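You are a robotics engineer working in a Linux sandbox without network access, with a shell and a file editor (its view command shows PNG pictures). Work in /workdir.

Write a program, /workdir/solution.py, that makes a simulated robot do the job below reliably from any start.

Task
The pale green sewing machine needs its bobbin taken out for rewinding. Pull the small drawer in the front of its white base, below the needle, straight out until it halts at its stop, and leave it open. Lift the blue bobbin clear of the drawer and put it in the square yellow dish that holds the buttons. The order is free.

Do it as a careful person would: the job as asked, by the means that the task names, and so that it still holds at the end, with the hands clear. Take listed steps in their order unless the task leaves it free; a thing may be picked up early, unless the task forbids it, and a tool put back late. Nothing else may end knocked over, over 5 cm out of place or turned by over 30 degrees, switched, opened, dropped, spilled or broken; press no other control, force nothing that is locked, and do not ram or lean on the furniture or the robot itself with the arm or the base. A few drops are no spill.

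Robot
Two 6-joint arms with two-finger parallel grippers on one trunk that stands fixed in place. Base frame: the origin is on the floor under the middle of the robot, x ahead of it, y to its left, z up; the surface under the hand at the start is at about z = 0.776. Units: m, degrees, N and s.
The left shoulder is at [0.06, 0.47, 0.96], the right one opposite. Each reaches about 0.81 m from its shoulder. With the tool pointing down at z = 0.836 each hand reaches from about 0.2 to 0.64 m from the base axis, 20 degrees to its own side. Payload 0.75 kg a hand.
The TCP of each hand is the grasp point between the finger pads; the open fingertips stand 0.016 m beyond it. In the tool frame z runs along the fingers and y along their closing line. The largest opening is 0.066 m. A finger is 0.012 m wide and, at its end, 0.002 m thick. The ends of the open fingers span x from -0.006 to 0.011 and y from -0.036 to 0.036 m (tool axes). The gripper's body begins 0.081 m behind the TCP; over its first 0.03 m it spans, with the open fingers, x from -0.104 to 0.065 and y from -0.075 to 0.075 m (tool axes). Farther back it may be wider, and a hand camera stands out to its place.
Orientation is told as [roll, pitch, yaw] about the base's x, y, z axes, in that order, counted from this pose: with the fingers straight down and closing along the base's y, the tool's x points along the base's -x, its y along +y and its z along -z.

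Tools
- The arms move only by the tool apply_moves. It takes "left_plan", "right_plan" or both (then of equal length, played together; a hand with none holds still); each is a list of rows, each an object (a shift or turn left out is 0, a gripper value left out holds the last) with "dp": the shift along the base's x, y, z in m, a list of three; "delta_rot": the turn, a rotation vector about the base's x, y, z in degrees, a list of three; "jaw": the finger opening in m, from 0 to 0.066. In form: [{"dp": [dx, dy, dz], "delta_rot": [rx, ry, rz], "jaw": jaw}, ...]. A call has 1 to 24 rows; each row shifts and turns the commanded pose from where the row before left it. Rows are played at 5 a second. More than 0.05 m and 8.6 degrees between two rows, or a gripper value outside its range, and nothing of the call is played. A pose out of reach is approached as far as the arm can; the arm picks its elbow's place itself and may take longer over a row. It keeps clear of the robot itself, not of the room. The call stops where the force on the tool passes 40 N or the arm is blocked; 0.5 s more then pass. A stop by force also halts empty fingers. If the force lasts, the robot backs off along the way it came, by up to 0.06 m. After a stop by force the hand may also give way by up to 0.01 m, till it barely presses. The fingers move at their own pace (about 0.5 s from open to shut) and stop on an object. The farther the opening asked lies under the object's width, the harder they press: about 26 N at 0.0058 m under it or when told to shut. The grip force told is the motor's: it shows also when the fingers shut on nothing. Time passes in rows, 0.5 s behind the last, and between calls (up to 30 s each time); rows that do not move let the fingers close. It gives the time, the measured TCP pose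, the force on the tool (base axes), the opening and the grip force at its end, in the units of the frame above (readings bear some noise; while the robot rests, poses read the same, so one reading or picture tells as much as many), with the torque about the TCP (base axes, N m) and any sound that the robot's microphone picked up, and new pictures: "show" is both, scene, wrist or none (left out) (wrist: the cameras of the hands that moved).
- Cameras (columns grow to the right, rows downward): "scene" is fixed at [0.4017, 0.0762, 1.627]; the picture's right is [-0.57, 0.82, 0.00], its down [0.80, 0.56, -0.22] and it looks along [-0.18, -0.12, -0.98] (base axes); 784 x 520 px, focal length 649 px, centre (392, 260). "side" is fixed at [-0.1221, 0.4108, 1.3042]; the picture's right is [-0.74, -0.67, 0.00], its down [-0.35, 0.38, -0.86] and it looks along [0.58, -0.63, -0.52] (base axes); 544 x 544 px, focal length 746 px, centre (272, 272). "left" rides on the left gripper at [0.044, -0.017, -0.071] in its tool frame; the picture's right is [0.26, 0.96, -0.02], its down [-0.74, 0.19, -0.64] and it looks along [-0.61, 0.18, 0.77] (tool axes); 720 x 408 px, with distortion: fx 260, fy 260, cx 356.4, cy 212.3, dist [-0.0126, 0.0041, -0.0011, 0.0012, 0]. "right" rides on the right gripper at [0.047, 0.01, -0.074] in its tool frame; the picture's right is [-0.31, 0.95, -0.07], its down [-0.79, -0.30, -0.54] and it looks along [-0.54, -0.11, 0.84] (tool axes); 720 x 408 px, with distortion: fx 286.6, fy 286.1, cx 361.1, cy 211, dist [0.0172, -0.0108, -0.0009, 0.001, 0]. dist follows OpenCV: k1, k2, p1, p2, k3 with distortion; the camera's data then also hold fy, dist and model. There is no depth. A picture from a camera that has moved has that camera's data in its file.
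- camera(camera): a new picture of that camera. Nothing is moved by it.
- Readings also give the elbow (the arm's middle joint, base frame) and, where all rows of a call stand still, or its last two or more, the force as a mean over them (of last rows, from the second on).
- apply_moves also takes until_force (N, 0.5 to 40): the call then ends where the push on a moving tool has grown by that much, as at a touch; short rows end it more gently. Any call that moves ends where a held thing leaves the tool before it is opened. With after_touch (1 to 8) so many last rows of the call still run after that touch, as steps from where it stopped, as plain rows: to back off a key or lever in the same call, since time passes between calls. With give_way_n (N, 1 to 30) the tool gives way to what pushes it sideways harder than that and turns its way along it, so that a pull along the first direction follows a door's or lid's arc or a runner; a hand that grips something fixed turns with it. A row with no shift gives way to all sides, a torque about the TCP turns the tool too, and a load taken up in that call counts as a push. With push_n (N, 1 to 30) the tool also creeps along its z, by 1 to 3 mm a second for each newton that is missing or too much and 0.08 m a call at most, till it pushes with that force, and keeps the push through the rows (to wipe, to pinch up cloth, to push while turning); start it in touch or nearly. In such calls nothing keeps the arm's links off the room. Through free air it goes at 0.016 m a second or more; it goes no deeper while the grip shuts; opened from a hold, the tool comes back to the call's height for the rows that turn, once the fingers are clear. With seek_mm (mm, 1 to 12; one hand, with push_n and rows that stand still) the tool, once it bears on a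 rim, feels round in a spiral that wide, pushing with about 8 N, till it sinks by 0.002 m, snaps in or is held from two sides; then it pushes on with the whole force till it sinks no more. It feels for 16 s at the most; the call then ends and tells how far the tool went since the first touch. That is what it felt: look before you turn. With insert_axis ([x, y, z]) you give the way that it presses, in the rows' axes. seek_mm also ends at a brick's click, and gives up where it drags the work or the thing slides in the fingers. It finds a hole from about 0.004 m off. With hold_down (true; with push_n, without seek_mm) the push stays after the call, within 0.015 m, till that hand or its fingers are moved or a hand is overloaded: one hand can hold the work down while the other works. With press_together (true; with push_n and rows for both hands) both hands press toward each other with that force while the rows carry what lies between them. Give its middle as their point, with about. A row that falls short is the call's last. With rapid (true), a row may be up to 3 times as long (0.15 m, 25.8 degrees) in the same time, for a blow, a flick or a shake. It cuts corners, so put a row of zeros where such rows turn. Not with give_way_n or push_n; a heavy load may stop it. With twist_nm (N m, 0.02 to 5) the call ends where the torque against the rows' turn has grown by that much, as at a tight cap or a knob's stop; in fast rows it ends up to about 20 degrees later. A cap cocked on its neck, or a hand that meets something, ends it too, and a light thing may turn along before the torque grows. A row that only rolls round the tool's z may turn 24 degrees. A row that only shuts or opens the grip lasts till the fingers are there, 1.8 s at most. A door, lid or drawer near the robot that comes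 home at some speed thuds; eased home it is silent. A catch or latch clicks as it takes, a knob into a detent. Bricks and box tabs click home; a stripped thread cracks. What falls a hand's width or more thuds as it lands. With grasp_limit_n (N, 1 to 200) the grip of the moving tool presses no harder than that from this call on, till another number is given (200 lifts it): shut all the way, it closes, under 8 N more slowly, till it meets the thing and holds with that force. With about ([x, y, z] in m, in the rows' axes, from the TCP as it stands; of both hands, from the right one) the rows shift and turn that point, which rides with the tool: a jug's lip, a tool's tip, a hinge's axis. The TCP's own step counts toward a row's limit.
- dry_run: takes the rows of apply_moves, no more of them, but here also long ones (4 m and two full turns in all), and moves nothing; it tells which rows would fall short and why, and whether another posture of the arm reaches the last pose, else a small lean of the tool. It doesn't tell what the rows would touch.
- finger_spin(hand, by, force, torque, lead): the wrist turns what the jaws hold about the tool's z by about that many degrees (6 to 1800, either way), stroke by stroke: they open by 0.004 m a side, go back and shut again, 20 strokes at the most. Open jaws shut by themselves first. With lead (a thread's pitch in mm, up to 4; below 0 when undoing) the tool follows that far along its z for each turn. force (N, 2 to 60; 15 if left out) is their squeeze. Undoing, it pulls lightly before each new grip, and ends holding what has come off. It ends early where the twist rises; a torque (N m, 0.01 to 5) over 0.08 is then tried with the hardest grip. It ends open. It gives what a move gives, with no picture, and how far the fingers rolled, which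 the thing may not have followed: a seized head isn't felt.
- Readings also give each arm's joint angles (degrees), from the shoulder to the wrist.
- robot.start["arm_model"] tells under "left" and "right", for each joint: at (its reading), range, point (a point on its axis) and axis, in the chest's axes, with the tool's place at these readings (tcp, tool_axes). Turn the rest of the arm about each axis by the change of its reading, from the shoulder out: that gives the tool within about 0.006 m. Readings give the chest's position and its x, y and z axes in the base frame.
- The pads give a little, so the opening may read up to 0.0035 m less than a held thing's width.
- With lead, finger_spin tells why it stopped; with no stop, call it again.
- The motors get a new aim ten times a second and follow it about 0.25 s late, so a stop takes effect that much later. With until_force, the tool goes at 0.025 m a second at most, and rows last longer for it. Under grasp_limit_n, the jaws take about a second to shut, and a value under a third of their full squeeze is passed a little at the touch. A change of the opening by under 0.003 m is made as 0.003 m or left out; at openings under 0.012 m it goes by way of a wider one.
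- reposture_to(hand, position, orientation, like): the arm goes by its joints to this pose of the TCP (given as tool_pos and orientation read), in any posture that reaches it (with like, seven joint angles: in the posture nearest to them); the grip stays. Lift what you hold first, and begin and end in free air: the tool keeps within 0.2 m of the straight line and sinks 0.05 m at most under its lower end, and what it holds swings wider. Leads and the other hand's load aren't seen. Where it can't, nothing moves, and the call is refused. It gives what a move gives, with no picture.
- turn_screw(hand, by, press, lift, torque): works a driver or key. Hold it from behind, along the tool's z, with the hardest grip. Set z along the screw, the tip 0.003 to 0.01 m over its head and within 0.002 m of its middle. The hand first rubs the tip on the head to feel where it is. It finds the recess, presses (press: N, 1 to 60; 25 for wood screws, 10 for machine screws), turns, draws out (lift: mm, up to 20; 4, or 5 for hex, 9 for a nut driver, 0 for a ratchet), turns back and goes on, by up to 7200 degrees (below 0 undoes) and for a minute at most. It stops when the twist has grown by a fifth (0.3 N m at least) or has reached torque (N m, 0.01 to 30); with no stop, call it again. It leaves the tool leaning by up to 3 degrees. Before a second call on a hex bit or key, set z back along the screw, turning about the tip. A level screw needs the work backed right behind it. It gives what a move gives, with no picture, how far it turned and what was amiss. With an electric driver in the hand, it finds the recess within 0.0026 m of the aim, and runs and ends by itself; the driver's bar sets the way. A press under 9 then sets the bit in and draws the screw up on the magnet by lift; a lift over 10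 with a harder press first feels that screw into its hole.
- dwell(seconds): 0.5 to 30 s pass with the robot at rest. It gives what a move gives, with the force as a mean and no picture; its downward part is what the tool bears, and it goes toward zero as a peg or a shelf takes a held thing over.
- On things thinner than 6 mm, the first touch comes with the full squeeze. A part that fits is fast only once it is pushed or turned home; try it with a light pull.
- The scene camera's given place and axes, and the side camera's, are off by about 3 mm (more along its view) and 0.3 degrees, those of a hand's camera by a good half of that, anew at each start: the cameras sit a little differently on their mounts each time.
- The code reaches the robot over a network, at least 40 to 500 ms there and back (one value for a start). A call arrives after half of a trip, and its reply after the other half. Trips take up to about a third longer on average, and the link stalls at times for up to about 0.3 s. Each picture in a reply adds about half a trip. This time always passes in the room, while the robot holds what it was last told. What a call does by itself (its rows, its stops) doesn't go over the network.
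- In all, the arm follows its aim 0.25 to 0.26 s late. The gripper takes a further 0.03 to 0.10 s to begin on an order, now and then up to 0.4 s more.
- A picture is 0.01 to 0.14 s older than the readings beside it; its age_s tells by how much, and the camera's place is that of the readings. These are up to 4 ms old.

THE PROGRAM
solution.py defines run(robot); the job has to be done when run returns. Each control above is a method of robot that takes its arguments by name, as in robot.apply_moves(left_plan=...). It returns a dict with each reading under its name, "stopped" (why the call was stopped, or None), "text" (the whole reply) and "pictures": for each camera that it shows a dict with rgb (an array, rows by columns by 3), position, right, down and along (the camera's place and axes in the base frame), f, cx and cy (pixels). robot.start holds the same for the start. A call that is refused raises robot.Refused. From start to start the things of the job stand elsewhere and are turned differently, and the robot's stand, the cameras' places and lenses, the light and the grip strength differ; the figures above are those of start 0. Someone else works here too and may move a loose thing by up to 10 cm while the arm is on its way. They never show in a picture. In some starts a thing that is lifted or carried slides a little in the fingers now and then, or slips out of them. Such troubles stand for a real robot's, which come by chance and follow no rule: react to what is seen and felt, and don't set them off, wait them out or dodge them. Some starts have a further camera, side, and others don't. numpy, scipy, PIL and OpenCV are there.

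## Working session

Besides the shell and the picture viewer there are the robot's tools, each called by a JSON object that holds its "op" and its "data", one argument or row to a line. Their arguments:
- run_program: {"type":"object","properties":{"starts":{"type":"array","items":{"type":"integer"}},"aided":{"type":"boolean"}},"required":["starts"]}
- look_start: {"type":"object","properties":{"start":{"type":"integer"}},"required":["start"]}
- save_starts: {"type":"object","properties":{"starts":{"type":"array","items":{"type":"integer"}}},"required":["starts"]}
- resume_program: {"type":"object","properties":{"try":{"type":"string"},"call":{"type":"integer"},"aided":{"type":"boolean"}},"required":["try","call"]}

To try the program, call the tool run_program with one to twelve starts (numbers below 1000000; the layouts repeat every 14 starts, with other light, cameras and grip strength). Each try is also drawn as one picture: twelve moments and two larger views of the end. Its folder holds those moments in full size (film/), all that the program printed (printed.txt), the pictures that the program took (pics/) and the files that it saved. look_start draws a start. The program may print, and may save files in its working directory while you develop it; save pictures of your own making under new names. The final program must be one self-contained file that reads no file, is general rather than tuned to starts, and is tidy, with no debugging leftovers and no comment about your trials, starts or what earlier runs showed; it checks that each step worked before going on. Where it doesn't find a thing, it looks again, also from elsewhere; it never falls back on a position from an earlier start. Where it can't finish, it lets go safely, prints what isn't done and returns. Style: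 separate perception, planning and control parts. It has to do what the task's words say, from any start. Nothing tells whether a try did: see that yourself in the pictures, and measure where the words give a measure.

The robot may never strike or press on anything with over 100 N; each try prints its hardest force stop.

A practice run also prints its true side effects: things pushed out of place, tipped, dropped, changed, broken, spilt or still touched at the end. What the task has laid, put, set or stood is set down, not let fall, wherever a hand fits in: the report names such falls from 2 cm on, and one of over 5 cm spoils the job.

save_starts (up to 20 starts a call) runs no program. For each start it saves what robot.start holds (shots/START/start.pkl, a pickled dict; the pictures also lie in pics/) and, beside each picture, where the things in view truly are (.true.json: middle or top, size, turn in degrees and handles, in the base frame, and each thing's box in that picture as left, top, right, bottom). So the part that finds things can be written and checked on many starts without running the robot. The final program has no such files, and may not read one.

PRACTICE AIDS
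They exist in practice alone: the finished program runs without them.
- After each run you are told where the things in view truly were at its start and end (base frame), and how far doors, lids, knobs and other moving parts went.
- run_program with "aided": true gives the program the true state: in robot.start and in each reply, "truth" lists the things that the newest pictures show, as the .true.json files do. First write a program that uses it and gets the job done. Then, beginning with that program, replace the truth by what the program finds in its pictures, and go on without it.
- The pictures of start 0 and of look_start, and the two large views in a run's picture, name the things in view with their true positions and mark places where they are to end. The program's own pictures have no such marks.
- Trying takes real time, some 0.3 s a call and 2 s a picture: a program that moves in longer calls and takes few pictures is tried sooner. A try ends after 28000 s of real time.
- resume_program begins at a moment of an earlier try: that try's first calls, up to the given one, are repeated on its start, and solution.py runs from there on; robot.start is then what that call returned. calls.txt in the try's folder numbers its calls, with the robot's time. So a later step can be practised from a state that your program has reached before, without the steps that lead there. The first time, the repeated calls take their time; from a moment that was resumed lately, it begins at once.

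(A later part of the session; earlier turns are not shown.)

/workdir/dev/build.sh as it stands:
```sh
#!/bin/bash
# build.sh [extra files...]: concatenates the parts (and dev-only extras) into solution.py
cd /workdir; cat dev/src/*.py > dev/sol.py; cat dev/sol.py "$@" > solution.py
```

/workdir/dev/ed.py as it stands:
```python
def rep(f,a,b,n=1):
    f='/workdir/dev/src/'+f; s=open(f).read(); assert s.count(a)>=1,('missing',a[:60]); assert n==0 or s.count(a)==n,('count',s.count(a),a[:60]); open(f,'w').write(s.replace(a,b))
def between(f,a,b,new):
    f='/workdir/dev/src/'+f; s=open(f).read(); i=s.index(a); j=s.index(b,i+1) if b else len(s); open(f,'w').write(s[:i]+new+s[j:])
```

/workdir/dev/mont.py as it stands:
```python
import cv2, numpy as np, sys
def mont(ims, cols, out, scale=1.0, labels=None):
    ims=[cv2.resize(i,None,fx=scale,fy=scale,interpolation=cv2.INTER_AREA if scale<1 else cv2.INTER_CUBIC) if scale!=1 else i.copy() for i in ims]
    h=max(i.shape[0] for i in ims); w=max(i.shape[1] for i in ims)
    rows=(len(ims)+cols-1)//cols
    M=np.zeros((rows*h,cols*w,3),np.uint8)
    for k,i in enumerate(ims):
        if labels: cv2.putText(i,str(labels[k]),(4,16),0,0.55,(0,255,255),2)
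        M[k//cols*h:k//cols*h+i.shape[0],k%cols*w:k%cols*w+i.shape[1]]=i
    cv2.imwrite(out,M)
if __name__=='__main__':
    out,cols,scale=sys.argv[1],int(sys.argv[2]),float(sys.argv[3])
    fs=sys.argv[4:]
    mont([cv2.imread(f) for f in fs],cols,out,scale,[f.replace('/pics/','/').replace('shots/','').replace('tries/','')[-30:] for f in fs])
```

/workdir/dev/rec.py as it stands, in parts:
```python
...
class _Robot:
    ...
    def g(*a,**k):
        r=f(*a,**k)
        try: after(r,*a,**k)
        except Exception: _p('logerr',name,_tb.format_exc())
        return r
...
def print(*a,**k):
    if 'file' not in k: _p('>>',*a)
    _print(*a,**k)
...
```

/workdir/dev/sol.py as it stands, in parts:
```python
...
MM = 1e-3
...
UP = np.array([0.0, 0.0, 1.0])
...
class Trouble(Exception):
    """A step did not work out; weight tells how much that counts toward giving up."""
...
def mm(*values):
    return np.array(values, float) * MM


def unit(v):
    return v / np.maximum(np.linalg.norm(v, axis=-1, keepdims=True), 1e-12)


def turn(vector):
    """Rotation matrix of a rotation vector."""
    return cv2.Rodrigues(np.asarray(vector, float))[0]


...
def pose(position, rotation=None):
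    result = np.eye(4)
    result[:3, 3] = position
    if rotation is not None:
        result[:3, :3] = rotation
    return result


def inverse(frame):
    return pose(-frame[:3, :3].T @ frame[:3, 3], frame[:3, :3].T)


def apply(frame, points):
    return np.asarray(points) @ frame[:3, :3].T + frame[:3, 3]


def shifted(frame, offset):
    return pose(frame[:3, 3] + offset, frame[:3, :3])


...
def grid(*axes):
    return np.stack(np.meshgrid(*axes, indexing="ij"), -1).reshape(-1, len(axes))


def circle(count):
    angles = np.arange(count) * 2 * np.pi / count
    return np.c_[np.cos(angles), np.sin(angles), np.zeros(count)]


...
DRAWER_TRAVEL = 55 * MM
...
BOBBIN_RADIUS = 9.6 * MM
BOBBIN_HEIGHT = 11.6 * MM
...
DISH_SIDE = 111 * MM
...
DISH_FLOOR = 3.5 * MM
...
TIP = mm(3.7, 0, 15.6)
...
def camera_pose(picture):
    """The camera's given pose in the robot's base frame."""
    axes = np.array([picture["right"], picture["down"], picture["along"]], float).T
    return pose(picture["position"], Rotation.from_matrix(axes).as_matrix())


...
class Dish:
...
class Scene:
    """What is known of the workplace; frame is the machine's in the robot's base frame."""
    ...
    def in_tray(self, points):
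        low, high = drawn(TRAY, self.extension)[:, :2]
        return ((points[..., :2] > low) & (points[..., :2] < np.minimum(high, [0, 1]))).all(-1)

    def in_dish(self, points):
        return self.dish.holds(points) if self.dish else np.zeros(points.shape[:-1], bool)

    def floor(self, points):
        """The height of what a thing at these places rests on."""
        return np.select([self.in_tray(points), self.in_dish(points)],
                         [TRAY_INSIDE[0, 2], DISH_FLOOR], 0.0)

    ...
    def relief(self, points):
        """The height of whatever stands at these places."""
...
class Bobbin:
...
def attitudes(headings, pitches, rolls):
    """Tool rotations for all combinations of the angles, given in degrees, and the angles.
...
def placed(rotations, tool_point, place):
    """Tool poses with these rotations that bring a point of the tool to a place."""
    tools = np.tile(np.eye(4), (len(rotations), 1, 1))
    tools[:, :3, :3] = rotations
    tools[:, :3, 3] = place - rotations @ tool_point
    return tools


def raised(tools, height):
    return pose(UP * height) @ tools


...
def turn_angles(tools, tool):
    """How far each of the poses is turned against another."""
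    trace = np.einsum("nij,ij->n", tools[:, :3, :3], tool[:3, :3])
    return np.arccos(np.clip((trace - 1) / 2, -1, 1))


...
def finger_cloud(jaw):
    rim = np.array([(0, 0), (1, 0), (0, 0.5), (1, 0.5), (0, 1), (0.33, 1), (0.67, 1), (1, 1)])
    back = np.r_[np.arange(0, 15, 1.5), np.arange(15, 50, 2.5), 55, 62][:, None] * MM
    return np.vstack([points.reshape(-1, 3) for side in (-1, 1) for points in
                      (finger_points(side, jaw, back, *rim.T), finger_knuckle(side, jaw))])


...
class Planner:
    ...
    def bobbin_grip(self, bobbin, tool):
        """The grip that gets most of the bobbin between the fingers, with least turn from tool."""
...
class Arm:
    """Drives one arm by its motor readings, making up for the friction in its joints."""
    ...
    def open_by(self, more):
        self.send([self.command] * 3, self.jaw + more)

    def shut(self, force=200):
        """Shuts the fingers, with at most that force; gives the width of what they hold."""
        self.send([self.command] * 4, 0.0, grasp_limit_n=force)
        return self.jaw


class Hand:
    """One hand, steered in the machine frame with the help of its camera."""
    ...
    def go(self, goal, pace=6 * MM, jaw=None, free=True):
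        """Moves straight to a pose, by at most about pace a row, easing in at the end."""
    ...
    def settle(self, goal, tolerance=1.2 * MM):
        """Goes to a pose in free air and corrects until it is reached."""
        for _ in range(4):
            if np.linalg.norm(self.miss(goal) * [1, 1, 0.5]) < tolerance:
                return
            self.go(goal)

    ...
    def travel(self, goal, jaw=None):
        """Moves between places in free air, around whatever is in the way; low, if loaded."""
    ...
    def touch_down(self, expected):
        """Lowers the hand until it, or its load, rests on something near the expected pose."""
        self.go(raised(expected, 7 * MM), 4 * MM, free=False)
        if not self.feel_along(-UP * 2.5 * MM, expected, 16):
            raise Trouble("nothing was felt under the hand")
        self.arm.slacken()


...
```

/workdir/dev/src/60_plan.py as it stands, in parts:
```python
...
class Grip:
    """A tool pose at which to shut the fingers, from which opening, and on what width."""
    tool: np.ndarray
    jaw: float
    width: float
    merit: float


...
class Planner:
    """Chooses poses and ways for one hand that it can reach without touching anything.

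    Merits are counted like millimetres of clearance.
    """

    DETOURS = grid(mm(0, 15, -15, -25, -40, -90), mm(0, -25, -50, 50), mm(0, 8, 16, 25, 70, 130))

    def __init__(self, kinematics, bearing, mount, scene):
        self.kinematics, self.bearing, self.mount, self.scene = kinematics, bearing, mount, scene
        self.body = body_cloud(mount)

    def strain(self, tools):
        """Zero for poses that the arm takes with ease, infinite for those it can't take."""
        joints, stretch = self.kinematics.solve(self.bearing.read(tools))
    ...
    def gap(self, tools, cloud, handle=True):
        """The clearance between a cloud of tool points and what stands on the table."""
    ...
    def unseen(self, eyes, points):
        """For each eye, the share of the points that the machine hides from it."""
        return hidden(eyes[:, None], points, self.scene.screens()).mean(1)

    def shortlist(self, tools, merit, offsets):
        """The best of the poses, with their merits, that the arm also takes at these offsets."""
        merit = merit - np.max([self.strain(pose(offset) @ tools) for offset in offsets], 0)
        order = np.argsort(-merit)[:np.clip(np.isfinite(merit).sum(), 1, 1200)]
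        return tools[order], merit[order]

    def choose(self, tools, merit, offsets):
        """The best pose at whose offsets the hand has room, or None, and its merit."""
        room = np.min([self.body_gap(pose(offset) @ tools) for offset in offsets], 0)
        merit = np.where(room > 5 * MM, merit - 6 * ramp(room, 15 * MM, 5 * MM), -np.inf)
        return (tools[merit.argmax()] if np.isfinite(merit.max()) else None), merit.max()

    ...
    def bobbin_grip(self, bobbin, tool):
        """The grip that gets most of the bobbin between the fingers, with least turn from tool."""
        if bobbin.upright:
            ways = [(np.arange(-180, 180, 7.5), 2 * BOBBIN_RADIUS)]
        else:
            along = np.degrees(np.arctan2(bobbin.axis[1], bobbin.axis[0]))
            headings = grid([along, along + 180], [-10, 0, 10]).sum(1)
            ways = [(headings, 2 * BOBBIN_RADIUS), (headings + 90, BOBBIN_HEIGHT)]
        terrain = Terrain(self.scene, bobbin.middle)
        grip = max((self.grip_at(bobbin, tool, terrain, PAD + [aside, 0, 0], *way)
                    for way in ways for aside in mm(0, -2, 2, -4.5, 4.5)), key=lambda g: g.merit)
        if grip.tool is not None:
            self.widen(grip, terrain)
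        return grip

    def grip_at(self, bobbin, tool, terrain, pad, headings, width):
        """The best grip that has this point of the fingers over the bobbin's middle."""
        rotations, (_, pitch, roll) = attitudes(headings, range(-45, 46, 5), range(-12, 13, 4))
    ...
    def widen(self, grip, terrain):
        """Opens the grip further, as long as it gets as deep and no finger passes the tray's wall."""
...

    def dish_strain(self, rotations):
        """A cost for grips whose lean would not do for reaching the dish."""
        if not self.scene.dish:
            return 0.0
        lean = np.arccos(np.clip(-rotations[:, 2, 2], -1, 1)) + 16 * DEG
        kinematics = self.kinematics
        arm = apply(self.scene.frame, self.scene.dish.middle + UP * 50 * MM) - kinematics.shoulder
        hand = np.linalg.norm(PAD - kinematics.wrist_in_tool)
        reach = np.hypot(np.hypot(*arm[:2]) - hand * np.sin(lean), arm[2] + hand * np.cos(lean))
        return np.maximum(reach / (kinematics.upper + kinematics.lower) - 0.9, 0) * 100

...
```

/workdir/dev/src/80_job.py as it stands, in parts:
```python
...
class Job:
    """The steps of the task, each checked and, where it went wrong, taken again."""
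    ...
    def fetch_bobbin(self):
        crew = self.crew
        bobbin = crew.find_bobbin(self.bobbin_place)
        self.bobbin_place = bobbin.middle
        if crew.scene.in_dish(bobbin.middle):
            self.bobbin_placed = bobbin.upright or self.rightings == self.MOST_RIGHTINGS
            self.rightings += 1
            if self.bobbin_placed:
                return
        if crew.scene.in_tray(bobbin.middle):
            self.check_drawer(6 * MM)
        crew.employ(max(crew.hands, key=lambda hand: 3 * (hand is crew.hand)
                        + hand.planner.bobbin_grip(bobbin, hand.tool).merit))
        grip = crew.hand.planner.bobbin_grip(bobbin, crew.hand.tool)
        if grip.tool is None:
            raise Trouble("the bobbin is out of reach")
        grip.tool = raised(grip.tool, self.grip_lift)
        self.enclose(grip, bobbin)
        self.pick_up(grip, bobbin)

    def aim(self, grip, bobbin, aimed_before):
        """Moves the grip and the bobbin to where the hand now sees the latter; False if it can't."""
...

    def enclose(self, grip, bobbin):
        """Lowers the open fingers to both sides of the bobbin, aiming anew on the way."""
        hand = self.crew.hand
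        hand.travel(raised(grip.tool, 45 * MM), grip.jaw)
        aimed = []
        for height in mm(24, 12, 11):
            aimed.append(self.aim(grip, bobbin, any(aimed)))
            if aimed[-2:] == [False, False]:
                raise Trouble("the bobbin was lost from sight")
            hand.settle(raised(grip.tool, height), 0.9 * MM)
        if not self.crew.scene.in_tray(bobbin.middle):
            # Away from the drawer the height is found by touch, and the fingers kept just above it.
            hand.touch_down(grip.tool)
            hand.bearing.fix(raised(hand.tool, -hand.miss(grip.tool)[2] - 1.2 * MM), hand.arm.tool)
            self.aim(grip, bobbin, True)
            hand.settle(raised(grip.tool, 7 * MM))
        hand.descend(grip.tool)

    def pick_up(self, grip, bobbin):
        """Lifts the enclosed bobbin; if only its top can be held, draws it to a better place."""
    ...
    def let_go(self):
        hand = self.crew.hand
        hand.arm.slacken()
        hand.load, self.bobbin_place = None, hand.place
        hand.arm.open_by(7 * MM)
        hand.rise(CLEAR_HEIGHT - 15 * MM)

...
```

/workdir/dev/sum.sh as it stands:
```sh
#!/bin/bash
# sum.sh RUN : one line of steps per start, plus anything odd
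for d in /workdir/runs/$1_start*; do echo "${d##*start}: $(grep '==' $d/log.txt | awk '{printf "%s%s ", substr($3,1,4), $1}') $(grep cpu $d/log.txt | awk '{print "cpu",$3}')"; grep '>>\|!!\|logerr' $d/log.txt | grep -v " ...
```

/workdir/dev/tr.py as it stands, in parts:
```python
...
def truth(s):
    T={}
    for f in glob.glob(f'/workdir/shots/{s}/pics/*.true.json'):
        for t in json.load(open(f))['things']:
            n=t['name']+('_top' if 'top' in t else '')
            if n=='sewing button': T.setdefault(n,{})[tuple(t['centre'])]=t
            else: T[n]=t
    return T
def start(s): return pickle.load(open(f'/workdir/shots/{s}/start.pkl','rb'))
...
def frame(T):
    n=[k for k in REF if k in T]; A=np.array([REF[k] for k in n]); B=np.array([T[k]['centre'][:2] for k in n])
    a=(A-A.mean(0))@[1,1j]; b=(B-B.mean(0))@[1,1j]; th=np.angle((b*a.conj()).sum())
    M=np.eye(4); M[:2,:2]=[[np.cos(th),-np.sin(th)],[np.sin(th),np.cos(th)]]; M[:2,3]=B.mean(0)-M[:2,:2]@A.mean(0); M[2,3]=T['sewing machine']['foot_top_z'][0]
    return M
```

{"op": "run_program", "data": {
  "starts": [8,9,10,12],
  "aided": true
}}

```text
start 8: the program ran to its end; ended at 453 s after 191 calls; force stops 0; side effects: under bobbin tipped; picture: runs/019_start8/film.png
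truly, at the start (base frame, m): sewing machine bobbin drawer middle [0.507, 0.084, 0.792], slid to 0.0 (shut 0.0, open 0.055); fitted bobbin middle [0.528, 0.093, 0.793], turned 126.0 degrees; button saucer top [0.43, -0.138, 0.776], turned -176.0 degrees; sewing machine start button middle [0.543, -0.159, 0.872], slid to -0.0 (shut 0.0, open 0.003); sewing machine power switch middle [0.54, -0.215, 0.869], turned to -0.0 degrees (shut 0.0, open 36.0); sewing button middle [0.408, -0.163, 0.778], turned -176.0 degrees; sewing button middle [0.404, -0.114, 0.778], turned -176.0 degrees; button saucer middle [0.43, -0.138, 0.782], turned -176.0 degrees; sewing button middle [0.456, -0.162, 0.778], turned -176.0 degrees; sewing button middle [0.454, -0.113, 0.778], turned -176.0 degrees; sewing machine bobbin winder middle [0.614, -0.169, 1.049], slid to 0.0 (shut 0.0, open 0.02); sewing machine hand wheel middle [0.613, -0.253, 0.982], turned to 0.0 degrees (shut 0.0, open 360.0); sewing machine middle [0.592, -0.035, 0.914], turned -86.0 degrees; thread spool middle [0.46, -0.356, 0.793], turned 94.0 degrees; sewing machine needle bar middle [0.578, 0.088, 0.889], slid to -0.0 (shut 0.0, open 0.012); sewing machine presser foot middle [0.596, 0.132, 0.889], slid to 0.0 (shut 0.0, open 0.012)
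truly, at the end (base frame, m): sewing machine bobbin drawer middle [0.452, 0.08, 0.792], slid to 0.055 (shut 0.0, open 0.055); fitted bobbin middle [0.485, 0.039, 0.782], turned -85.0 degrees; button saucer top [0.43, -0.138, 0.776], turned -176.0 degrees; thread spool middle [0.46, -0.356, 0.793], turned 94.0 degrees; denim patch middle [0.458, 0.318, 0.774], its own corners [[0.54, 0.26, 0.775], [0.514, 0.396, 0.774], [0.379, 0.374, 0.774], [0.404, 0.24, 0.775]], 100% lying open; empty bobbin middle [0.484, -0.414, 0.778], turned 94.0 degrees; handkerchief middle [0.474, 0.53, 0.773], its own corners [[0.573, 0.426, 0.774], [0.579, 0.624, 0.773], [0.38, 0.63, 0.774], [0.375, 0.433, 0.775]], 100% lying open; sewing machine power switch middle [0.54, -0.215, 0.869], turned to -0.0 degrees (shut 0.0, open 36.0); sewing machine presser foot middle [0.596, 0.132, 0.889], slid to 0.0 (shut 0.0, open 0.012); sewing button middle [0.408, -0.163, 0.778], turned -176.0 degrees; sewing machine needle bar middle [0.578, 0.088, 0.889], slid to -0.0 (shut 0.0, open 0.012); sewing machine start button middle [0.543, -0.159, 0.872], slid to -0.0 (shut 0.0, open 0.003); water distiller start button middle [0.515, -0.778, 0.875], slid to -0.0 (shut 0.0, open 0.003); sewing button middle [0.456, -0.162, 0.778], turned -176.0 degrees; sewing machine bobbin winder middle [0.614, -0.169, 1.049], slid to 0.0 (shut 0.0, open 0.02); button saucer middle [0.43, -0.138, 0.782], turned -176.0 degrees
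truly, parts that move: sewing machine bobbin drawer slides from 0 (shut) to 55 (open) mm: 0 at the start, 0 to 55 on the way, 55 at the end; sewing machine start button slides from 0 (shut) to 3 (open) mm: -0 at the start, -0 to -0 on the way, -0 at the end; sewing machine power switch turns from 0 (shut) to 36 (open) degrees: -0 at the start, -0 to -0 on the way, -0 at the end; sewing machine bobbin winder slides from 0 (shut) to 20 (open) mm: 0 at the start, 0 to 0 on the way, 0 at the end; sewing machine hand wheel turns from 0 (shut) to 360 (open) degrees: 0 at the start, 0 to 0 on the way, 0 at the end; sewing machine needle bar slides from 0 (shut) to 12 (open) mm: -0 at the start, -0 to -0 on the way, -0 at the end; sewing machine presser foot slides from 0 (shut) to 12 (open) mm: 0 at the start, 0 to 0 on the way, 0 at the end; water distiller start button slides from 0 (shut) to 3 (open) mm: -0 at the start, -0 to -0 on the way, -0 at the end
Setback: test drop
Setback: the bobbin is out of reach
Setback: the bobbin is out of reach
Setback: the bobbin is out of reach
Setback: the bobbin is out of reach
Setback: the bobbin is out of reach
Setback: the bobbin is out of reach
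Setback: the bobbin is out of reach
Setback: the bobbin is out of reach
Setback: the bobbin is out of reach
Setback: the bobbin is out of reach
Setback: the bobbin is out of reach
Setback: the bobbin is out of reach
Setback: the bobbin is out of reach
Setback: the bobbin is out of reach
Setback: the bobbin is out of reach
Setback: the bobbin is out of reach
Setback: the bobbin is out of reach
Not done: the bobbin is not in the dish.

start 9: the program ran to its end; ended at 394 s after 159 calls; force stops 0; side effects: none; picture: runs/019_start9/film.png
truly, at the start (base frame, m): sewing machine bobbin drawer middle [0.484, 0.081, 0.792], slid to 0.0 (shut 0.0, open 0.055); fitted bobbin middle [0.486, 0.08, 0.793], turned -83.0 degrees; button saucer top [0.38, -0.114, 0.776], turned -105.0 degrees; sewing machine presser foot middle [0.572, 0.131, 0.889], slid to 0.0 (shut 0.0, open 0.012); sewing machine start button middle [0.524, -0.161, 0.873], slid to -0.0 (shut 0.0, open 0.003); sewing button middle [0.347, -0.131, 0.778], turned -105.0 degrees; sewing machine bobbin winder middle [0.595, -0.17, 1.05], slid to 0.0 (shut 0.0, open 0.02); button saucer middle [0.38, -0.114, 0.782], turned -105.0 degrees; sewing button middle [0.363, -0.081, 0.778], turned -105.0 degrees; sewing button middle [0.397, -0.145, 0.778], turned -105.0 degrees; sewing machine power switch middle [0.521, -0.217, 0.869], turned to -0.0 degrees (shut 0.0, open 36.0); denim patch middle [0.43, 0.314, 0.774], its own corners [[0.513, 0.258, 0.775], [0.485, 0.393, 0.774], [0.35, 0.369, 0.774], [0.378, 0.235, 0.775]], 100% lying open; sewing button middle [0.413, -0.096, 0.778], turned -105.0 degrees; sewing machine middle [0.571, -0.036, 0.915], turned -85.0 degrees; sewing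 machine hand wheel middle [0.596, -0.254, 0.983], turned to 0.0 degrees (shut 0.0, open 360.0); thread spool middle [0.444, -0.359, 0.787], turned 95.0 degrees
truly, at the end (base frame, m): sewing machine bobbin drawer middle [0.429, 0.076, 0.792], slid to 0.0549 (shut 0.0, open 0.055); fitted bobbin middle [0.383, -0.114, 0.782], turned -101.0 degrees; button saucer top [0.381, -0.115, 0.776], turned -105.0 degrees; denim patch middle [0.43, 0.314, 0.774], its own corners [[0.513, 0.258, 0.775], [0.485, 0.393, 0.774], [0.35, 0.369, 0.774], [0.378, 0.235, 0.775]], 100% lying open; thread spool middle [0.444, -0.359, 0.787], turned 95.0 degrees; empty bobbin middle [0.47, -0.417, 0.778], turned 95.0 degrees; handkerchief middle [0.442, 0.527, 0.773], its own corners [[0.544, 0.425, 0.775], [0.545, 0.622, 0.773], [0.347, 0.625, 0.775], [0.345, 0.428, 0.775]], 100% lying open; sewing machine hand wheel middle [0.596, -0.254, 0.983], turned to 0.0 degrees (shut 0.0, open 360.0); sewing machine power switch middle [0.521, -0.217, 0.869], turned to -0.0 degrees (shut 0.0, open 36.0); sewing machine presser foot middle [0.572, 0.131, 0.889], slid to 0.0 (shut 0.0, open 0.012); sewing machine start button middle [0.524, -0.161, 0.873], slid to -0.0 (shut 0.0, open 0.003); sewing machine needle bar middle [0.555, 0.087, 0.89], slid to -0.0 (shut 0.0, open 0.012); sewing machine bobbin winder middle [0.595, -0.17, 1.05], slid to 0.0 (shut 0.0, open 0.02); sewing button middle [0.398, -0.146, 0.778], turned -105.0 degrees; sewing button middle [0.348, -0.133, 0.778], turned -105.0 degrees; water distiller start button middle [0.508, -0.78, 0.876], slid to -0.0 (shut 0.0, open 0.003)
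truly, parts that move: sewing machine bobbin drawer slides from 0 (shut) to 55 (open) mm: 0 at the start, 0 to 55 on the way, 54.9 at the end; sewing machine presser foot slides from 0 (shut) to 12 (open) mm: 0 at the start, 0 to 0 on the way, 0 at the end; sewing machine start button slides from 0 (shut) to 3 (open) mm: -0 at the start, -0 to -0 on the way, -0 at the end; sewing machine bobbin winder slides from 0 (shut) to 20 (open) mm: 0 at the start, 0 to 0 on the way, 0 at the end; sewing machine power switch turns from 0 (shut) to 36 (open) degrees: -0 at the start, -0 to -0 on the way, -0 at the end; sewing machine hand wheel turns from 0 (shut) to 360 (open) degrees: 0 at the start, 0 to 0 on the way, 0 at the end; sewing machine needle bar slides from 0 (shut) to 12 (open) mm: -0 at the start, -0 to -0 on the way, -0 at the end; water distiller start button slides from 0 (shut) to 3 (open) mm: -0 at the start, -0 to -0 on the way, -0 at the end
Setback: test drop
Setback: the bobbin was lost from sight
Done: the drawer is open to its stop and the bobbin lies in the dish.

start 10: the program ran to its end; ended at 464 s after 204 calls; force stops 0; side effects: none; picture: runs/019_start10/film.png
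truly, at the start (base frame, m): sewing machine bobbin drawer middle [0.533, 0.014, 0.798], slid to 0.0 (shut 0.0, open 0.055); fitted bobbin middle [0.548, 0.005, 0.799], turned 95.0 degrees; button saucer top [0.418, -0.226, 0.782], turned -119.0 degrees; sewing button middle [0.409, -0.191, 0.784], turned -119.0 degrees; sewing button middle [0.382, -0.235, 0.784], turned -119.0 degrees; button saucer middle [0.418, -0.226, 0.788], turned -119.0 degrees; sewing machine start button middle [0.553, -0.231, 0.878], slid to -0.0 (shut 0.0, open 0.003); sewing button middle [0.454, -0.217, 0.784], turned -119.0 degrees; sewing button middle [0.427, -0.26, 0.784], turned -119.0 degrees; sewing machine needle bar middle [0.605, 0.014, 0.895], slid to -0.0 (shut 0.0, open 0.012); sewing machine power switch middle [0.546, -0.286, 0.875], turned to -0.0 degrees (shut 0.0, open 36.0); sewing machine presser foot middle [0.625, 0.056, 0.895], slid to 0.0 (shut 0.0, open 0.012); sewing machine bobbin winder middle [0.624, -0.246, 1.056], slid to 0.0 (shut 0.0, open 0.02); denim patch middle [0.499, 0.25, 0.78], its own corners [[0.578, 0.187, 0.781], [0.561, 0.324, 0.78], [0.424, 0.312, 0.78], [0.441, 0.176, 0.781]], 100% lying open; sewing machine middle [0.611, -0.111, 0.92], turned -90.0 degrees; sewing machine hand wheel middle [0.617, -0.33, 0.988], turned to 0.0 degrees (shut 0.0, open 360.0)
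truly, at the end (base frame, m): sewing machine bobbin drawer middle [0.478, 0.013, 0.798], slid to 0.055 (shut 0.0, open 0.055); fitted bobbin middle [0.416, -0.231, 0.788], turned 65.0 degrees; button saucer top [0.42, -0.227, 0.782], turned -119.0 degrees; thread spool middle [0.458, -0.422, 0.799], turned 90.0 degrees; empty bobbin middle [0.478, -0.482, 0.784], turned 90.0 degrees; denim patch middle [0.499, 0.25, 0.78], its own corners [[0.578, 0.187, 0.781], [0.561, 0.324, 0.78], [0.424, 0.312, 0.78], [0.441, 0.176, 0.781]], 100% lying open; sewing machine hand wheel middle [0.617, -0.33, 0.988], turned to 0.0 degrees (shut 0.0, open 360.0); sewing machine power switch middle [0.546, -0.286, 0.875], turned to -0.0 degrees (shut 0.0, open 36.0); handkerchief middle [0.529, 0.461, 0.779], its own corners [[0.622, 0.351, 0.781], [0.64, 0.548, 0.779], [0.442, 0.566, 0.781], [0.424, 0.37, 0.781]], 100% lying open; sewing button middle [0.429, -0.26, 0.784], turned -119.0 degrees; sewing button middle [0.384, -0.235, 0.784], turned -119.0 degrees; water distiller start button middle [0.486, -0.847, 0.881], slid to -0.0 (shut 0.0, open 0.003); button saucer middle [0.42, -0.227, 0.788], turned -119.0 degrees; sewing machine start button middle [0.553, -0.231, 0.878], slid to -0.0 (shut 0.0, open 0.003); sewing machine bobbin winder middle [0.624, -0.246, 1.056], slid to 0.0 (shut 0.0, open 0.02); sewing button middle [0.456, -0.217, 0.784], turned -119.0 degrees
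truly, parts that move: sewing machine bobbin drawer slides from 0 (shut) to 55 (open) mm: 0 at the start, 0 to 55 on the way, 55 at the end; sewing machine start button slides from 0 (shut) to 3 (open) mm: -0 at the start, -0 to -0 on the way, -0 at the end; sewing machine needle bar slides from 0 (shut) to 12 (open) mm: -0 at the start, -0 to -0 on the way, -0 at the end; sewing machine power switch turns from 0 (shut) to 36 (open) degrees: -0 at the start, -0 to -0 on the way, -0 at the end; sewing machine presser foot slides from 0 (shut) to 12 (open) mm: 0 at the start, 0 to 0 on the way, 0 at the end; sewing machine bobbin winder slides from 0 (shut) to 20 (open) mm: 0 at the start, 0 to 0 on the way, 0 at the end; sewing machine hand wheel turns from 0 (shut) to 360 (open) degrees: 0 at the start, 0 to 0 on the way, 0 at the end; water distiller start button slides from 0 (shut) to 3 (open) mm: -0 at the start, -0 to -0 on the way, -0 at the end
Setback: test drop
Setback: the drawer has slid back from its stop
Done: the drawer is open to its stop and the bobbin lies in the dish.

start 12: the program ran to its end; ended at 586 s after 261 calls; force stops 0; side effects: none; picture: runs/019_start12/film.png
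truly, at the start (base frame, m): sewing machine bobbin drawer middle [0.512, -0.062, 0.798], slid to 0.0 (shut 0.0, open 0.055); button saucer top [0.409, -0.21, 0.781], turned 159.0 degrees; sewing machine bobbin winder middle [0.614, -0.317, 1.055], slid to 0.0 (shut 0.0, open 0.02); sewing machine hand wheel middle [0.612, -0.401, 0.988], turned to 0.0 degrees (shut 0.0, open 360.0); sewing machine power switch middle [0.539, -0.361, 0.874], turned to -0.0 degrees (shut 0.0, open 36.0); sewing machine start button middle [0.544, -0.306, 0.878], slid to -0.0 (shut 0.0, open 0.003); denim patch middle [0.467, 0.173, 0.779], its own corners [[0.548, 0.113, 0.781], [0.525, 0.249, 0.78], [0.389, 0.23, 0.78], [0.412, 0.095, 0.78]], 100% lying open; sewing machine middle [0.595, -0.183, 0.92], turned -87.0 degrees; sewing button middle [0.423, -0.244, 0.783], turned 159.0 degrees; sewing button middle [0.377, -0.224, 0.783], turned 159.0 degrees; sewing machine presser foot middle [0.602, -0.016, 0.895], slid to 0.0 (shut 0.0, open 0.012); button saucer middle [0.409, -0.21, 0.787], turned 159.0 degrees; sewing machine needle bar middle [0.584, -0.059, 0.895], slid to -0.0 (shut 0.0, open 0.012); sewing button middle [0.442, -0.197, 0.783], turned 159.0 degrees; sewing button middle [0.395, -0.176, 0.783], turned 159.0 degrees; thread spool middle [0.457, -0.501, 0.791], turned 67.0 degrees
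truly, at the end (base frame, m): sewing machine bobbin drawer middle [0.458, -0.065, 0.798], slid to 0.055 (shut 0.0, open 0.055); fitted bobbin middle [0.416, -0.203, 0.787], turned 63.0 degrees; button saucer top [0.409, -0.209, 0.781], turned 159.0 degrees; thread spool middle [0.457, -0.501, 0.791], turned 67.0 degrees; denim patch middle [0.467, 0.173, 0.779], its own corners [[0.548, 0.113, 0.781], [0.525, 0.249, 0.78], [0.389, 0.23, 0.78], [0.412, 0.095, 0.78]], 100% lying open; empty bobbin middle [0.48, -0.56, 0.784], turned 93.0 degrees; handkerchief middle [0.487, 0.384, 0.778], its own corners [[0.585, 0.279, 0.78], [0.594, 0.476, 0.779], [0.396, 0.486, 0.78], [0.387, 0.289, 0.78]], 100% lying open; sewing machine power switch middle [0.539, -0.361, 0.874], turned to -0.0 degrees (shut 0.0, open 36.0); sewing machine start button middle [0.544, -0.306, 0.878], slid to -0.0 (shut 0.0, open 0.003); sewing machine presser foot middle [0.602, -0.016, 0.895], slid to 0.0 (shut 0.0, open 0.012); sewing machine bobbin winder middle [0.615, -0.317, 1.055], slid to 0.0 (shut 0.0, open 0.02); sewing machine needle bar middle [0.584, -0.059, 0.895], slid to -0.0 (shut 0.0, open 0.012)
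truly, parts that move: sewing machine bobbin drawer slides from 0 (shut) to 55 (open) mm: 0 at the start, 0 to 55 on the way, 55 at the end; sewing machine bobbin winder slides from 0 (shut) to 20 (open) mm: 0 at the start, 0 to 0 on the way, 0 at the end; sewing machine hand wheel turns from 0 (shut) to 360 (open) degrees: 0 at the start, 0 to 0 on the way, 0 at the end; sewing machine power switch turns from 0 (shut) to 36 (open) degrees: -0 at the start, -0 to -0 on the way, -0 at the end; sewing machine start button slides from 0 (shut) to 3 (open) mm: -0 at the start, -0 to -0 on the way, -0 at the end; sewing machine presser foot slides from 0 (shut) to 12 (open) mm: 0 at the start, 0 to 0 on the way, 0 at the end; sewing machine needle bar slides from 0 (shut) to 12 (open) mm: -0 at the start, -0 to -0 on the way, -0 at the end; water distiller start button slides from 0 (shut) to 3 (open) mm: -0 at the start, -0 to -0 on the way, -0 at the end
Setback: test drop
Setback: the bobbin is out of reach
Setback: the bobbin is out of reach
Setback: the bobbin is out of reach
Setback: the bobbin is out of reach
Setback: the bobbin is out of reach
Setback: the bobbin is out of reach
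Setback: the bobbin is out of reach
Setback: the bobbin is out of reach
Setback: the bobbin is out of reach
Setback: the bobbin is out of reach
Setback: the bobbin is out of reach
Setback: the bobbin is out of reach
Setback: the bobbin is out of reach
Setback: the bobbin is out of reach
Setback: the hand was held up
Setback: the drawer has slid back from its stop
Done: the drawer is open to its stop and the bobbin lies in the dish.
```

```bash
cd /workdir && dev/sum.sh 019 1; for s in 8 12 9 10; do echo "--- $s"; awk '/test drop/{f=1} f' runs/019_start$s/log.txt | grep "bobbin (\|bobbin None\|bobbin_grip\|Setback\|shut" | sed 's/  */ /g' | awk 'NR<=8 || /grip . h|shut|held up|lost/' | uniq | head -24 | cut -c1-120; done; python dev/rv.py 0.8 019:8,$(grep "bobbin (" runs/019_start8/log.txt | tail -1 | awk '{print $1}') 019:12,$(awk '/test drop/{f=1} f' runs/019_start12/log.txt | grep "bobbin (" | head -1 | awk '{print $1}')
```

```text
10: surv0 open8 fetc36 fetc59 deli84 deli88 fetc102 deli149 deli153 fetc167 fini170 open177 fini199  cpu 76
 86 >> Setback: test drop
12: surv0 open8 fetc31 deli56 deli60 fetc73 fetc97 fetc104 fetc109 fetc114 fetc119 fetc124 fetc131 fetc136 fetc141 fetc146 fetc151 fetc156 fetc161 fetc166 fetc182 deli212 fetc228 fini231 open237 fini256  cpu 121
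 58 >> Setback: test drop
8: surv0 open8 fetc30 deli49 deli53 fetc69 fetc109 fetc114 fetc119 fetc124 fetc129 fetc134 fetc139 fetc144 fetc149 fetc154 fetc159 fetc164 fetc169 fetc174 fetc179 fetc184  cpu 118
 51 >> Setback: test drop
9: surv0 open8 fetc29 deli51 deli55 fetc69 fetc97 deli138 fetc151 fini153  cpu 67
 53 >> Setback: test drop
--- 8
 51 >> Setback: test drop
 73 bobbin None TRUE (-7.1 -42.7 10.0) tilt 90
 75 bobbin None TRUE (-7.1 -42.7 10.0) tilt 90
 80 bobbin None TRUE (-7.1 -42.7 10.0) tilt 90
 82 bobbin None TRUE (-7.1 -42.7 10.0) tilt 90
 84 bobbin None TRUE (-7.1 -42.7 10.0) tilt 90
 85 bobbin None TRUE (-7.1 -42.7 10.0) tilt 90
--- 12
 58 >> Setback: test drop
 75 bobbin None TRUE (-17.5 -40.7 9.0) tilt 90
 78 bobbin None TRUE (-17.5 -40.7 9.0) tilt 90
 80 bobbin None TRUE (-17.5 -40.7 9.0) tilt 90
 82 bobbin None TRUE (-17.5 -40.7 9.0) tilt 90
 85 bobbin None TRUE (-17.5 -40.7 9.0) tilt 90
 86 bobbin None TRUE (-17.5 -40.7 9.0) tilt 90
 86 bobbin (-15.8 -38.7 9.6) (0.9 0.5 0.0) c0.64 TRUE (-17.5 -40.7 9.0) tilt 90
168 bobbin_grip R h126 p-25 r-12 jaw 18.6 merit -45.3
173 bobbin_grip R h126 p-25 r-12 jaw 18.6 merit -45.3
178 >> Setback: the hand was held up
184 bobbin_grip L h-66 p40 r12 jaw 18.6 merit -52.9
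184 bobbin_grip R h-156 p-15 r0 jaw 26.2 merit -5.0
209 shut (7,) -> 19.2 4.5 (-49.7 -67.5 8.4)
210 shut () -> 18.6 29.0 (-50.2 -66.9 8.3)
237 bobbin_grip L h-15 p30 r-8 jaw 26.2 merit -21.0
237 bobbin_grip R h-157 p-10 r0 jaw 26.2 merit -1.0
247 shut () -> 44.5 32.5 (-69.2 -0.6 22.1)
--- 9
 53 >> Setback: test drop
 72 bobbin None TRUE (-28.9 -55.0 5.0) tilt 0
 74 bobbin None TRUE (-28.9 -55.0 5.0) tilt 0
 76 bobbin None TRUE (-28.9 -55.0 5.0) tilt 0
 78 bobbin None TRUE (-28.9 -55.0 5.0) tilt 0
 80 bobbin None TRUE (-28.9 -55.0 5.0) tilt 0
 81 bobbin None TRUE (-28.9 -55.0 5.0) tilt 0
 81 bobbin (-29.3 -54.4 5.8) up c1.00 TRUE (-28.9 -55.0 5.0) tilt 0
 83 bobbin_grip L h135 p-15 r-8 jaw 26.2 merit -8.6
 83 bobbin_grip R h30 p25 r0 jaw 26.2 merit -4.5
 88 bobbin_grip R h30 p25 r0 jaw 26.2 merit -4.9
 93 >> Setback: the bobbin was lost from sight
109 bobbin_grip L h-0 p20 r0 jaw 38.2 merit -2.1
109 bobbin_grip R h30 p10 r0 jaw 38.2 merit -0.7
135 shut (7,) -> 19.2 6.6 (-93.7 -72.1 7.2)
136 shut () -> 18.6 25.4 (-93.9 -71.9 7.3)
--- 10
 86 >> Setback: test drop
104 bobbin None TRUE (-24.7 -53.2 10.0) tilt 90
106 bobbin None TRUE (-24.7 -53.2 10.0) tilt 90
109 bobbin None TRUE (-24.7 -53.2 10.0) tilt 90
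111 bobbin None TRUE (-24.7 -53.2 10.0) tilt 90
113 bobbin None TRUE (-24.7 -53.2 10.0) tilt 90
114 bobbin None TRUE (-24.7 -53.2 10.0) tilt 90
116 bobbin None TRUE (-24.7 -53.2 10.0) tilt 90
119 bobbin_grip L h-56 p30 r12 jaw 28.2 merit -29.8
119 bobbin_grip R h134 p-15 r-12 jaw 26.2 merit -12.8
146 shut (7,) -> 19.9 8.5 (-22.8 -52.4 10.1)
147 shut () -> 19.2 32.8 (-22.6 -52.4 10.1)
177 bobbin_grip L h-8 p30 r0 jaw 26.2 merit -18.2
177 bobbin_grip R h15 p30 r4 jaw 26.2 merit -6.2
189 shut () -> 44.3 33.2 (-69.3 -0.4 21.7)
```

View /workdir/dev/a.png

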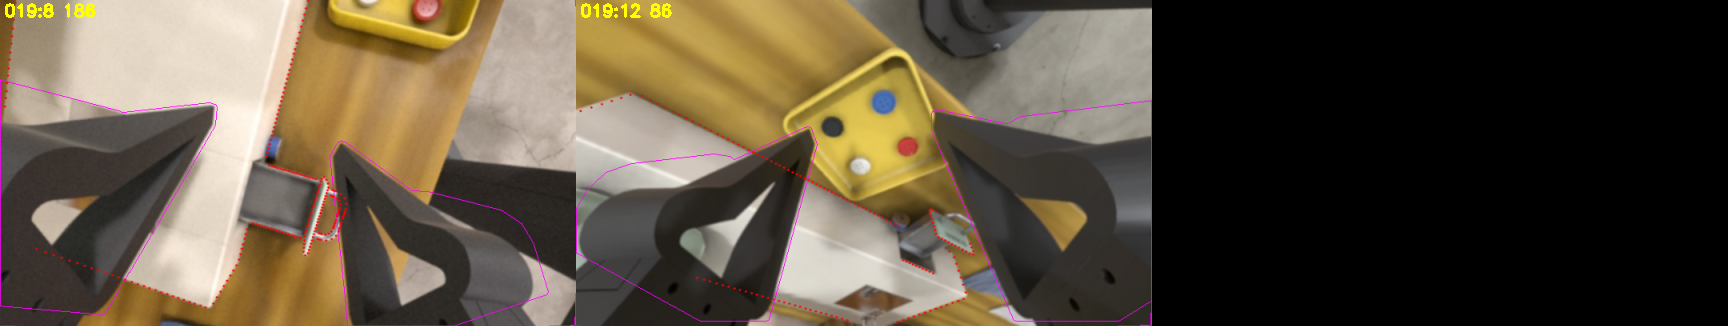

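```bash
cd /workdir/dev && cat > lay.py <<'EOF'
import sys; sys.path.insert(0,'/workdir/dev')
import sol; from sol import *
from tr import truth,start,frame
class Rb: pass
def layout(s):
    d=start(s); T=truth(s); M=frame(T); rb=Rb(); rb.start=d; D=T['button saucer']
    yaw=np.radians(D['yaw'])-np.arctan2(M[1,0],M[0,0])
    S=Scene(M,DRAWER_TRAVEL,Dish(pose(apply(inverse(M),D['centre'])*[1,1,0],turn(UP*yaw)),DISH_SIDE)); S.dish.free_spot=S.dish.middle+UP*DISH_FLOOR
    H=[]
    for n in('left','right'):
        a=Arm(rb,n); H.append(Hand(a,inverse(a.tool)@camera_pose(d['pictures'][n]),S))
    return S,H
EOF
cat > tmp.py <<'EOF'
from lay import *
s=int(sys.argv[1]); S,H=layout(s)
for name,ax in (('up',UP),('X',np.array([1.,0,0])),('Y',np.array([0,1.,0]))):
    print(s,name,end=': ')
    for x in (-10,-20,-35):
        for y in (-38,-48,-75):
            b=Bobbin(mm(x,y,5.8 if name=='up' else 9.6),ax)
            print('%4.0f'%max(h.planner.bobbin_grip(b,h.tool).merit for h in H),end='')
        print(end=' |')
    print()
EOF
time (for s in 8 5; do python tmp.py $s; done > /tmp/o1 & for s in 12 3; do python tmp.py $s; done > /tmp/o2; wait); cat /tmp/o1 /tmp/o2
```

```text
8 up: -inf -29 -10 |-inf -13  -6 | -19 -12  -4 |
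8 X: -inf -24 -10 | -43 -27  -6 | -26 -23  -5 |
8 Y: -inf -28 -22 |-inf -26 -19 | -13 -10  -9 |
5 up: -inf -25  -7 |-inf -15  -3 | -13  -9  -2 |
5 X: -inf -23  -7 | -42 -23  -4 | -21 -19  -4 |
5 Y: -inf -23 -19 |-inf -20 -17 | -11  -9  -9 |
12 up: -inf -26  -7 |-inf -22  -3 | -12  -6  -3 |
12 X: -inf -23  -7 | -42 -22  -4 | -21 -17  -4 |
12 Y: -inf -23 -19 |-inf -19 -16 | -11  -9  -9 |
3 up: -inf-inf-inf |-inf-inf-inf |-inf -26  -6 |
3 X: -inf-inf-inf |-inf-inf -42 |-inf-inf  -5 |
3 Y: -inf-inf-inf |-inf-inf-inf |-inf -34 -16 |
real	3m35.804s
user	6m30.099s
sys	0m4.145s
```

```bash
cd /workdir/dev; cat > tmp.py <<'EOF'
from ed import *
rep('60_plan.py','''        if grip.tool is not None:
            self.widen(grip, terrain)
        return grip
''','''        if grip.tool is not None:
            self.widen(grip, terrain)
        if grip.merit > self.RAKE_MERIT or self.scene.in_dish(bobbin.middle):
            return grip
        return max(grip, self.rake(bobbin, tool), key=lambda g: g.merit)
''')
rep('60_plan.py','''    DETOURS =''','''    RAKE_MERIT = -23
    DETOURS =''')
rep('60_plan.py','''    """A tool pose at which to shut the fingers, from which opening, and on what width."""
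''','''    """A tool pose at which to shut the fingers, from which opening, and on what width.

    With no width it is a rake: the shut fingers rest on a thing to draw it along.
    """
''')
rep('60_plan.py','''    def dish_strain(''','''    def way_out(self, bobbin):
        """The shift that takes the bobbin over its floor to the roomiest place near by."""
        def blocked(points):
            return (self.scene.relief(bobbin.middle + points) != self.scene.floor(bobbin.middle)).mean(1)

        shifts = grid(*[np.arange(-24, 25, 4) * MM] * 2, [0])
        ways = shifts[:, None] * np.linspace(0.1, 1, 16)[:, None]
        cost = blocked(shifts[:, None] + shifts) + 9 * blocked(ways) + np.linalg.norm(shifts, axis=1)
        return shifts[cost.argmin()]

    def rake(self, bobbin, tool):
        """Where to rest the shut fingers on a bobbin that has to be drawn out of a corner."""
        shift = self.way_out(bobbin)
        top = bobbin.middle + UP * (BOBBIN_HEIGHT / 2 if bobbin.upright else BOBBIN_RADIUS)
        rotations, (_, pitch, roll) = attitudes(range(-180, 180, 15), range(-45, 46, 5), range(-24, 25, 8))
        tools = placed(rotations, TIP, top - 2 * MM * unit(shift))
        blind = self.unseen((raised(tools, 25 * MM) @ self.mount)[:, :3, 3], top + circle(4) * 5 * MM)
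        offsets = [UP * 0, shift, UP * 50 * MM]
        tools, merit = self.shortlist(
            tools, -(pitch / 40) ** 2 - (roll / 24) ** 2 - 6 * blind - 0.3 * turn_angles(tools, tool), offsets)
        room = np.min([self.gap(pose(offset) @ tools, finger_cloud(0)) for offset in offsets], 0) / MM
        tool, merit = self.choose(tools, merit + np.where(room > 0, np.minimum(room - 5, 0), -np.inf), offsets)
        return Grip(tool, 0.0, 0.0, self.RAKE_MERIT + 0.2 * merit)

    def dish_strain(''')
rep('80_job.py','''        grip.tool = raised(grip.tool, self.grip_lift)
        self.enclose(grip, bobbin)
        self.pick_up(grip, bobbin)
''','''        if grip.width:
            grip.tool = raised(grip.tool, self.grip_lift)
            self.enclose(grip, bobbin)
            self.pick_up(grip, bobbin)
        else:
            self.rake_out(grip, bobbin)
''')
between('80_job.py','    def enclose(self, grip, bobbin):','        if not self.crew.scene.in_tray(bobbin.middle):\n            # Away','''    def approach(self, grip, bobbin, heights):
        """Comes down to these heights over the grip, aiming anew before each."""
        hand = self.crew.hand
        hand.travel(raised(grip.tool, 45 * MM), grip.jaw)
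        aimed = []
        for height in heights:
            aimed.append(self.aim(grip, bobbin, any(aimed)))
            if aimed[-2:] == [False, False]:
                raise Trouble("the bobbin was lost from sight")
            hand.settle(raised(grip.tool, height), 0.9 * MM)

    def rake_out(self, rake, bobbin):
        hand = self.crew.hand
        shift = hand.planner.way_out(bobbin)
        self.approach(rake, bobbin, mm(24, 12))
        hand.touch_down(rake.tool)
        hand.go(shifted(hand.tool, shift - UP * 4 * MM), 2 * MM, free=False)
        self.let_go()

    def enclose(self, grip, bobbin):
        """Lowers the open fingers to both sides of the bobbin."""
        hand = self.crew.hand
        self.approach(grip, bobbin, mm(24, 12, 11))
''')
EOF
python tmp.py; cat > hook_drop.py <<'EOF'

# dev only: the first carry lets the bobbin go part of the way to the dish
_deliver=Job.deliver_bobbin
def deliver_bobbin(j):
    if not _ST.get('laid'):
        _ST['laid']=True; h=j.crew.hand; k=int(abs(j.crew.robot.start['left_tool_pos'][0])*1e4)%3
        h.go(shifted(h.tool,(mm(-17,(-40,-37,-42)[k],0)-h.place)*[1,1,0]))
        h.arm.open_by(8*MM); h.arm.shut(); raise Trouble('test drop')
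    _deliver(j)
Job.deliver_bobbin=deliver_bobbin
EOF
./build.sh dev/rec.py dev/hook_drop.py; cat > tmp.py <<'EOF'
from lay import *
import time
for s in (8,5,12,6):
  S,H=layout(s)
  for p,ax in (((-7,-42,9.6),[1.,0,0]),((-10,-38,5.8),UP),((-10,-34,9.6),[0,1.,0]),((-5,14,21),UP),((-43,-14,21),UP)):
    b=Bobbin(mm(*p),np.array(ax)); t=time.time(); G=[h.planner.rake(b,h.tool) for h in H]
    print(s,p,(H[0].planner.way_out(b)*1000)[:2],[round(g.merit,1) for g in G],'%.1fs'%(time.time()-t))
EOF
python tmp.py
```

```text
8 (-7, -42, 9.6) [-20. -12.] [np.float64(-23.9), np.float64(-24.6)] 2.0s
8 (-10, -38, 5.8) [-16. -16.] [np.float64(-24.2), np.float64(-24.7)] 1.9s
8 (-10, -34, 9.6) [-16. -20.] [np.float64(-24.1), np.float64(-24.5)] 1.9s
8 (-5, 14, 21) [-20. -12.] [np.float64(-24.0), np.float64(-26.0)] 1.6s
8 (-43, -14, 21) [16. 12.] [np.float64(-24.2), np.float64(-inf)] 1.7s
5 (-7, -42, 9.6) [-20. -12.] [np.float64(-23.9), np.float64(-24.3)] 2.4s
5 (-10, -38, 5.8) [-16. -16.] [np.float64(-23.8), np.float64(-24.1)] 2.5s
5 (-10, -34, 9.6) [-16. -20.] [np.float64(-24.0), np.float64(-24.0)] 2.4s
5 (-5, 14, 21) [-20. -12.] [np.float64(-24.0), np.float64(-25.5)] 1.9s
5 (-43, -14, 21) [16. 12.] [np.float64(-24.1), np.float64(-25.3)] 2.1s
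12 (-7, -42, 9.6) [-20. -12.] [np.float64(-inf), np.float64(-23.9)] 1.8s
12 (-10, -38, 5.8) [-16. -16.] [np.float64(-inf), np.float64(-23.7)] 1.8s
12 (-10, -34, 9.6) [-16. -20.] [np.float64(-inf), np.float64(-23.9)] 1.6s
12 (-5, 14, 21) [-20. -12.] [np.float64(-25.4), np.float64(-24.0)] 1.8s
12 (-43, -14, 21) [16. 12.] [np.float64(-26.0), np.float64(-24.1)] 1.8s
6 (-7, -42, 9.6) [-20. -12.] [np.float64(-25.7), np.float64(-24.7)] 0.9s
6 (-10, -38, 5.8) [-16. -16.] [np.float64(-inf), np.float64(-24.7)] 0.9s
6 (-10, -34, 9.6) [-16. -20.] [np.float64(-inf), np.float64(-24.6)] 1.0s
6 (-5, 14, 21) [-20. -12.] [np.float64(-25.0), np.float64(-25.9)] 0.9s
6 (-43, -14, 21) [16. 12.] [np.float64(-inf), np.float64(-inf)] 1.2s
```

```bash
cd /workdir; for d in runs/01[3-9]_start*; do echo -n "${d##*start}:"; awk '/== fetch/{n++} n==1 && /bobbin_grip/{if($NF!="-inf" && (m=="" || $NF+0>m)) m=$NF+0} END{printf "%s ", m}' $d/log.txt; done
```

```text
0:-15.6 10:-14.7 13:-14.8 3:-13.3 5:-19.7 7:-22.9 15:-12.9 16:-1.6 18:-7.8 20:-19.8 22:-10.8 23:-4.9 25:-5.4 26:-1.7 101:-13.8 103:-19.7 105:-22.8 107:-3.9 109:-4.5 111:-15.1 101:-12.8 105:-22.7 109:-5.7 7:-23.1 12:-2.3 2:-8.3 9:-22.3 101:-13.1 27:-14.7 32:-6.9 37:-3.9 10:-15.6 12:-1.7 8:-13.9 9:-5.1 
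```

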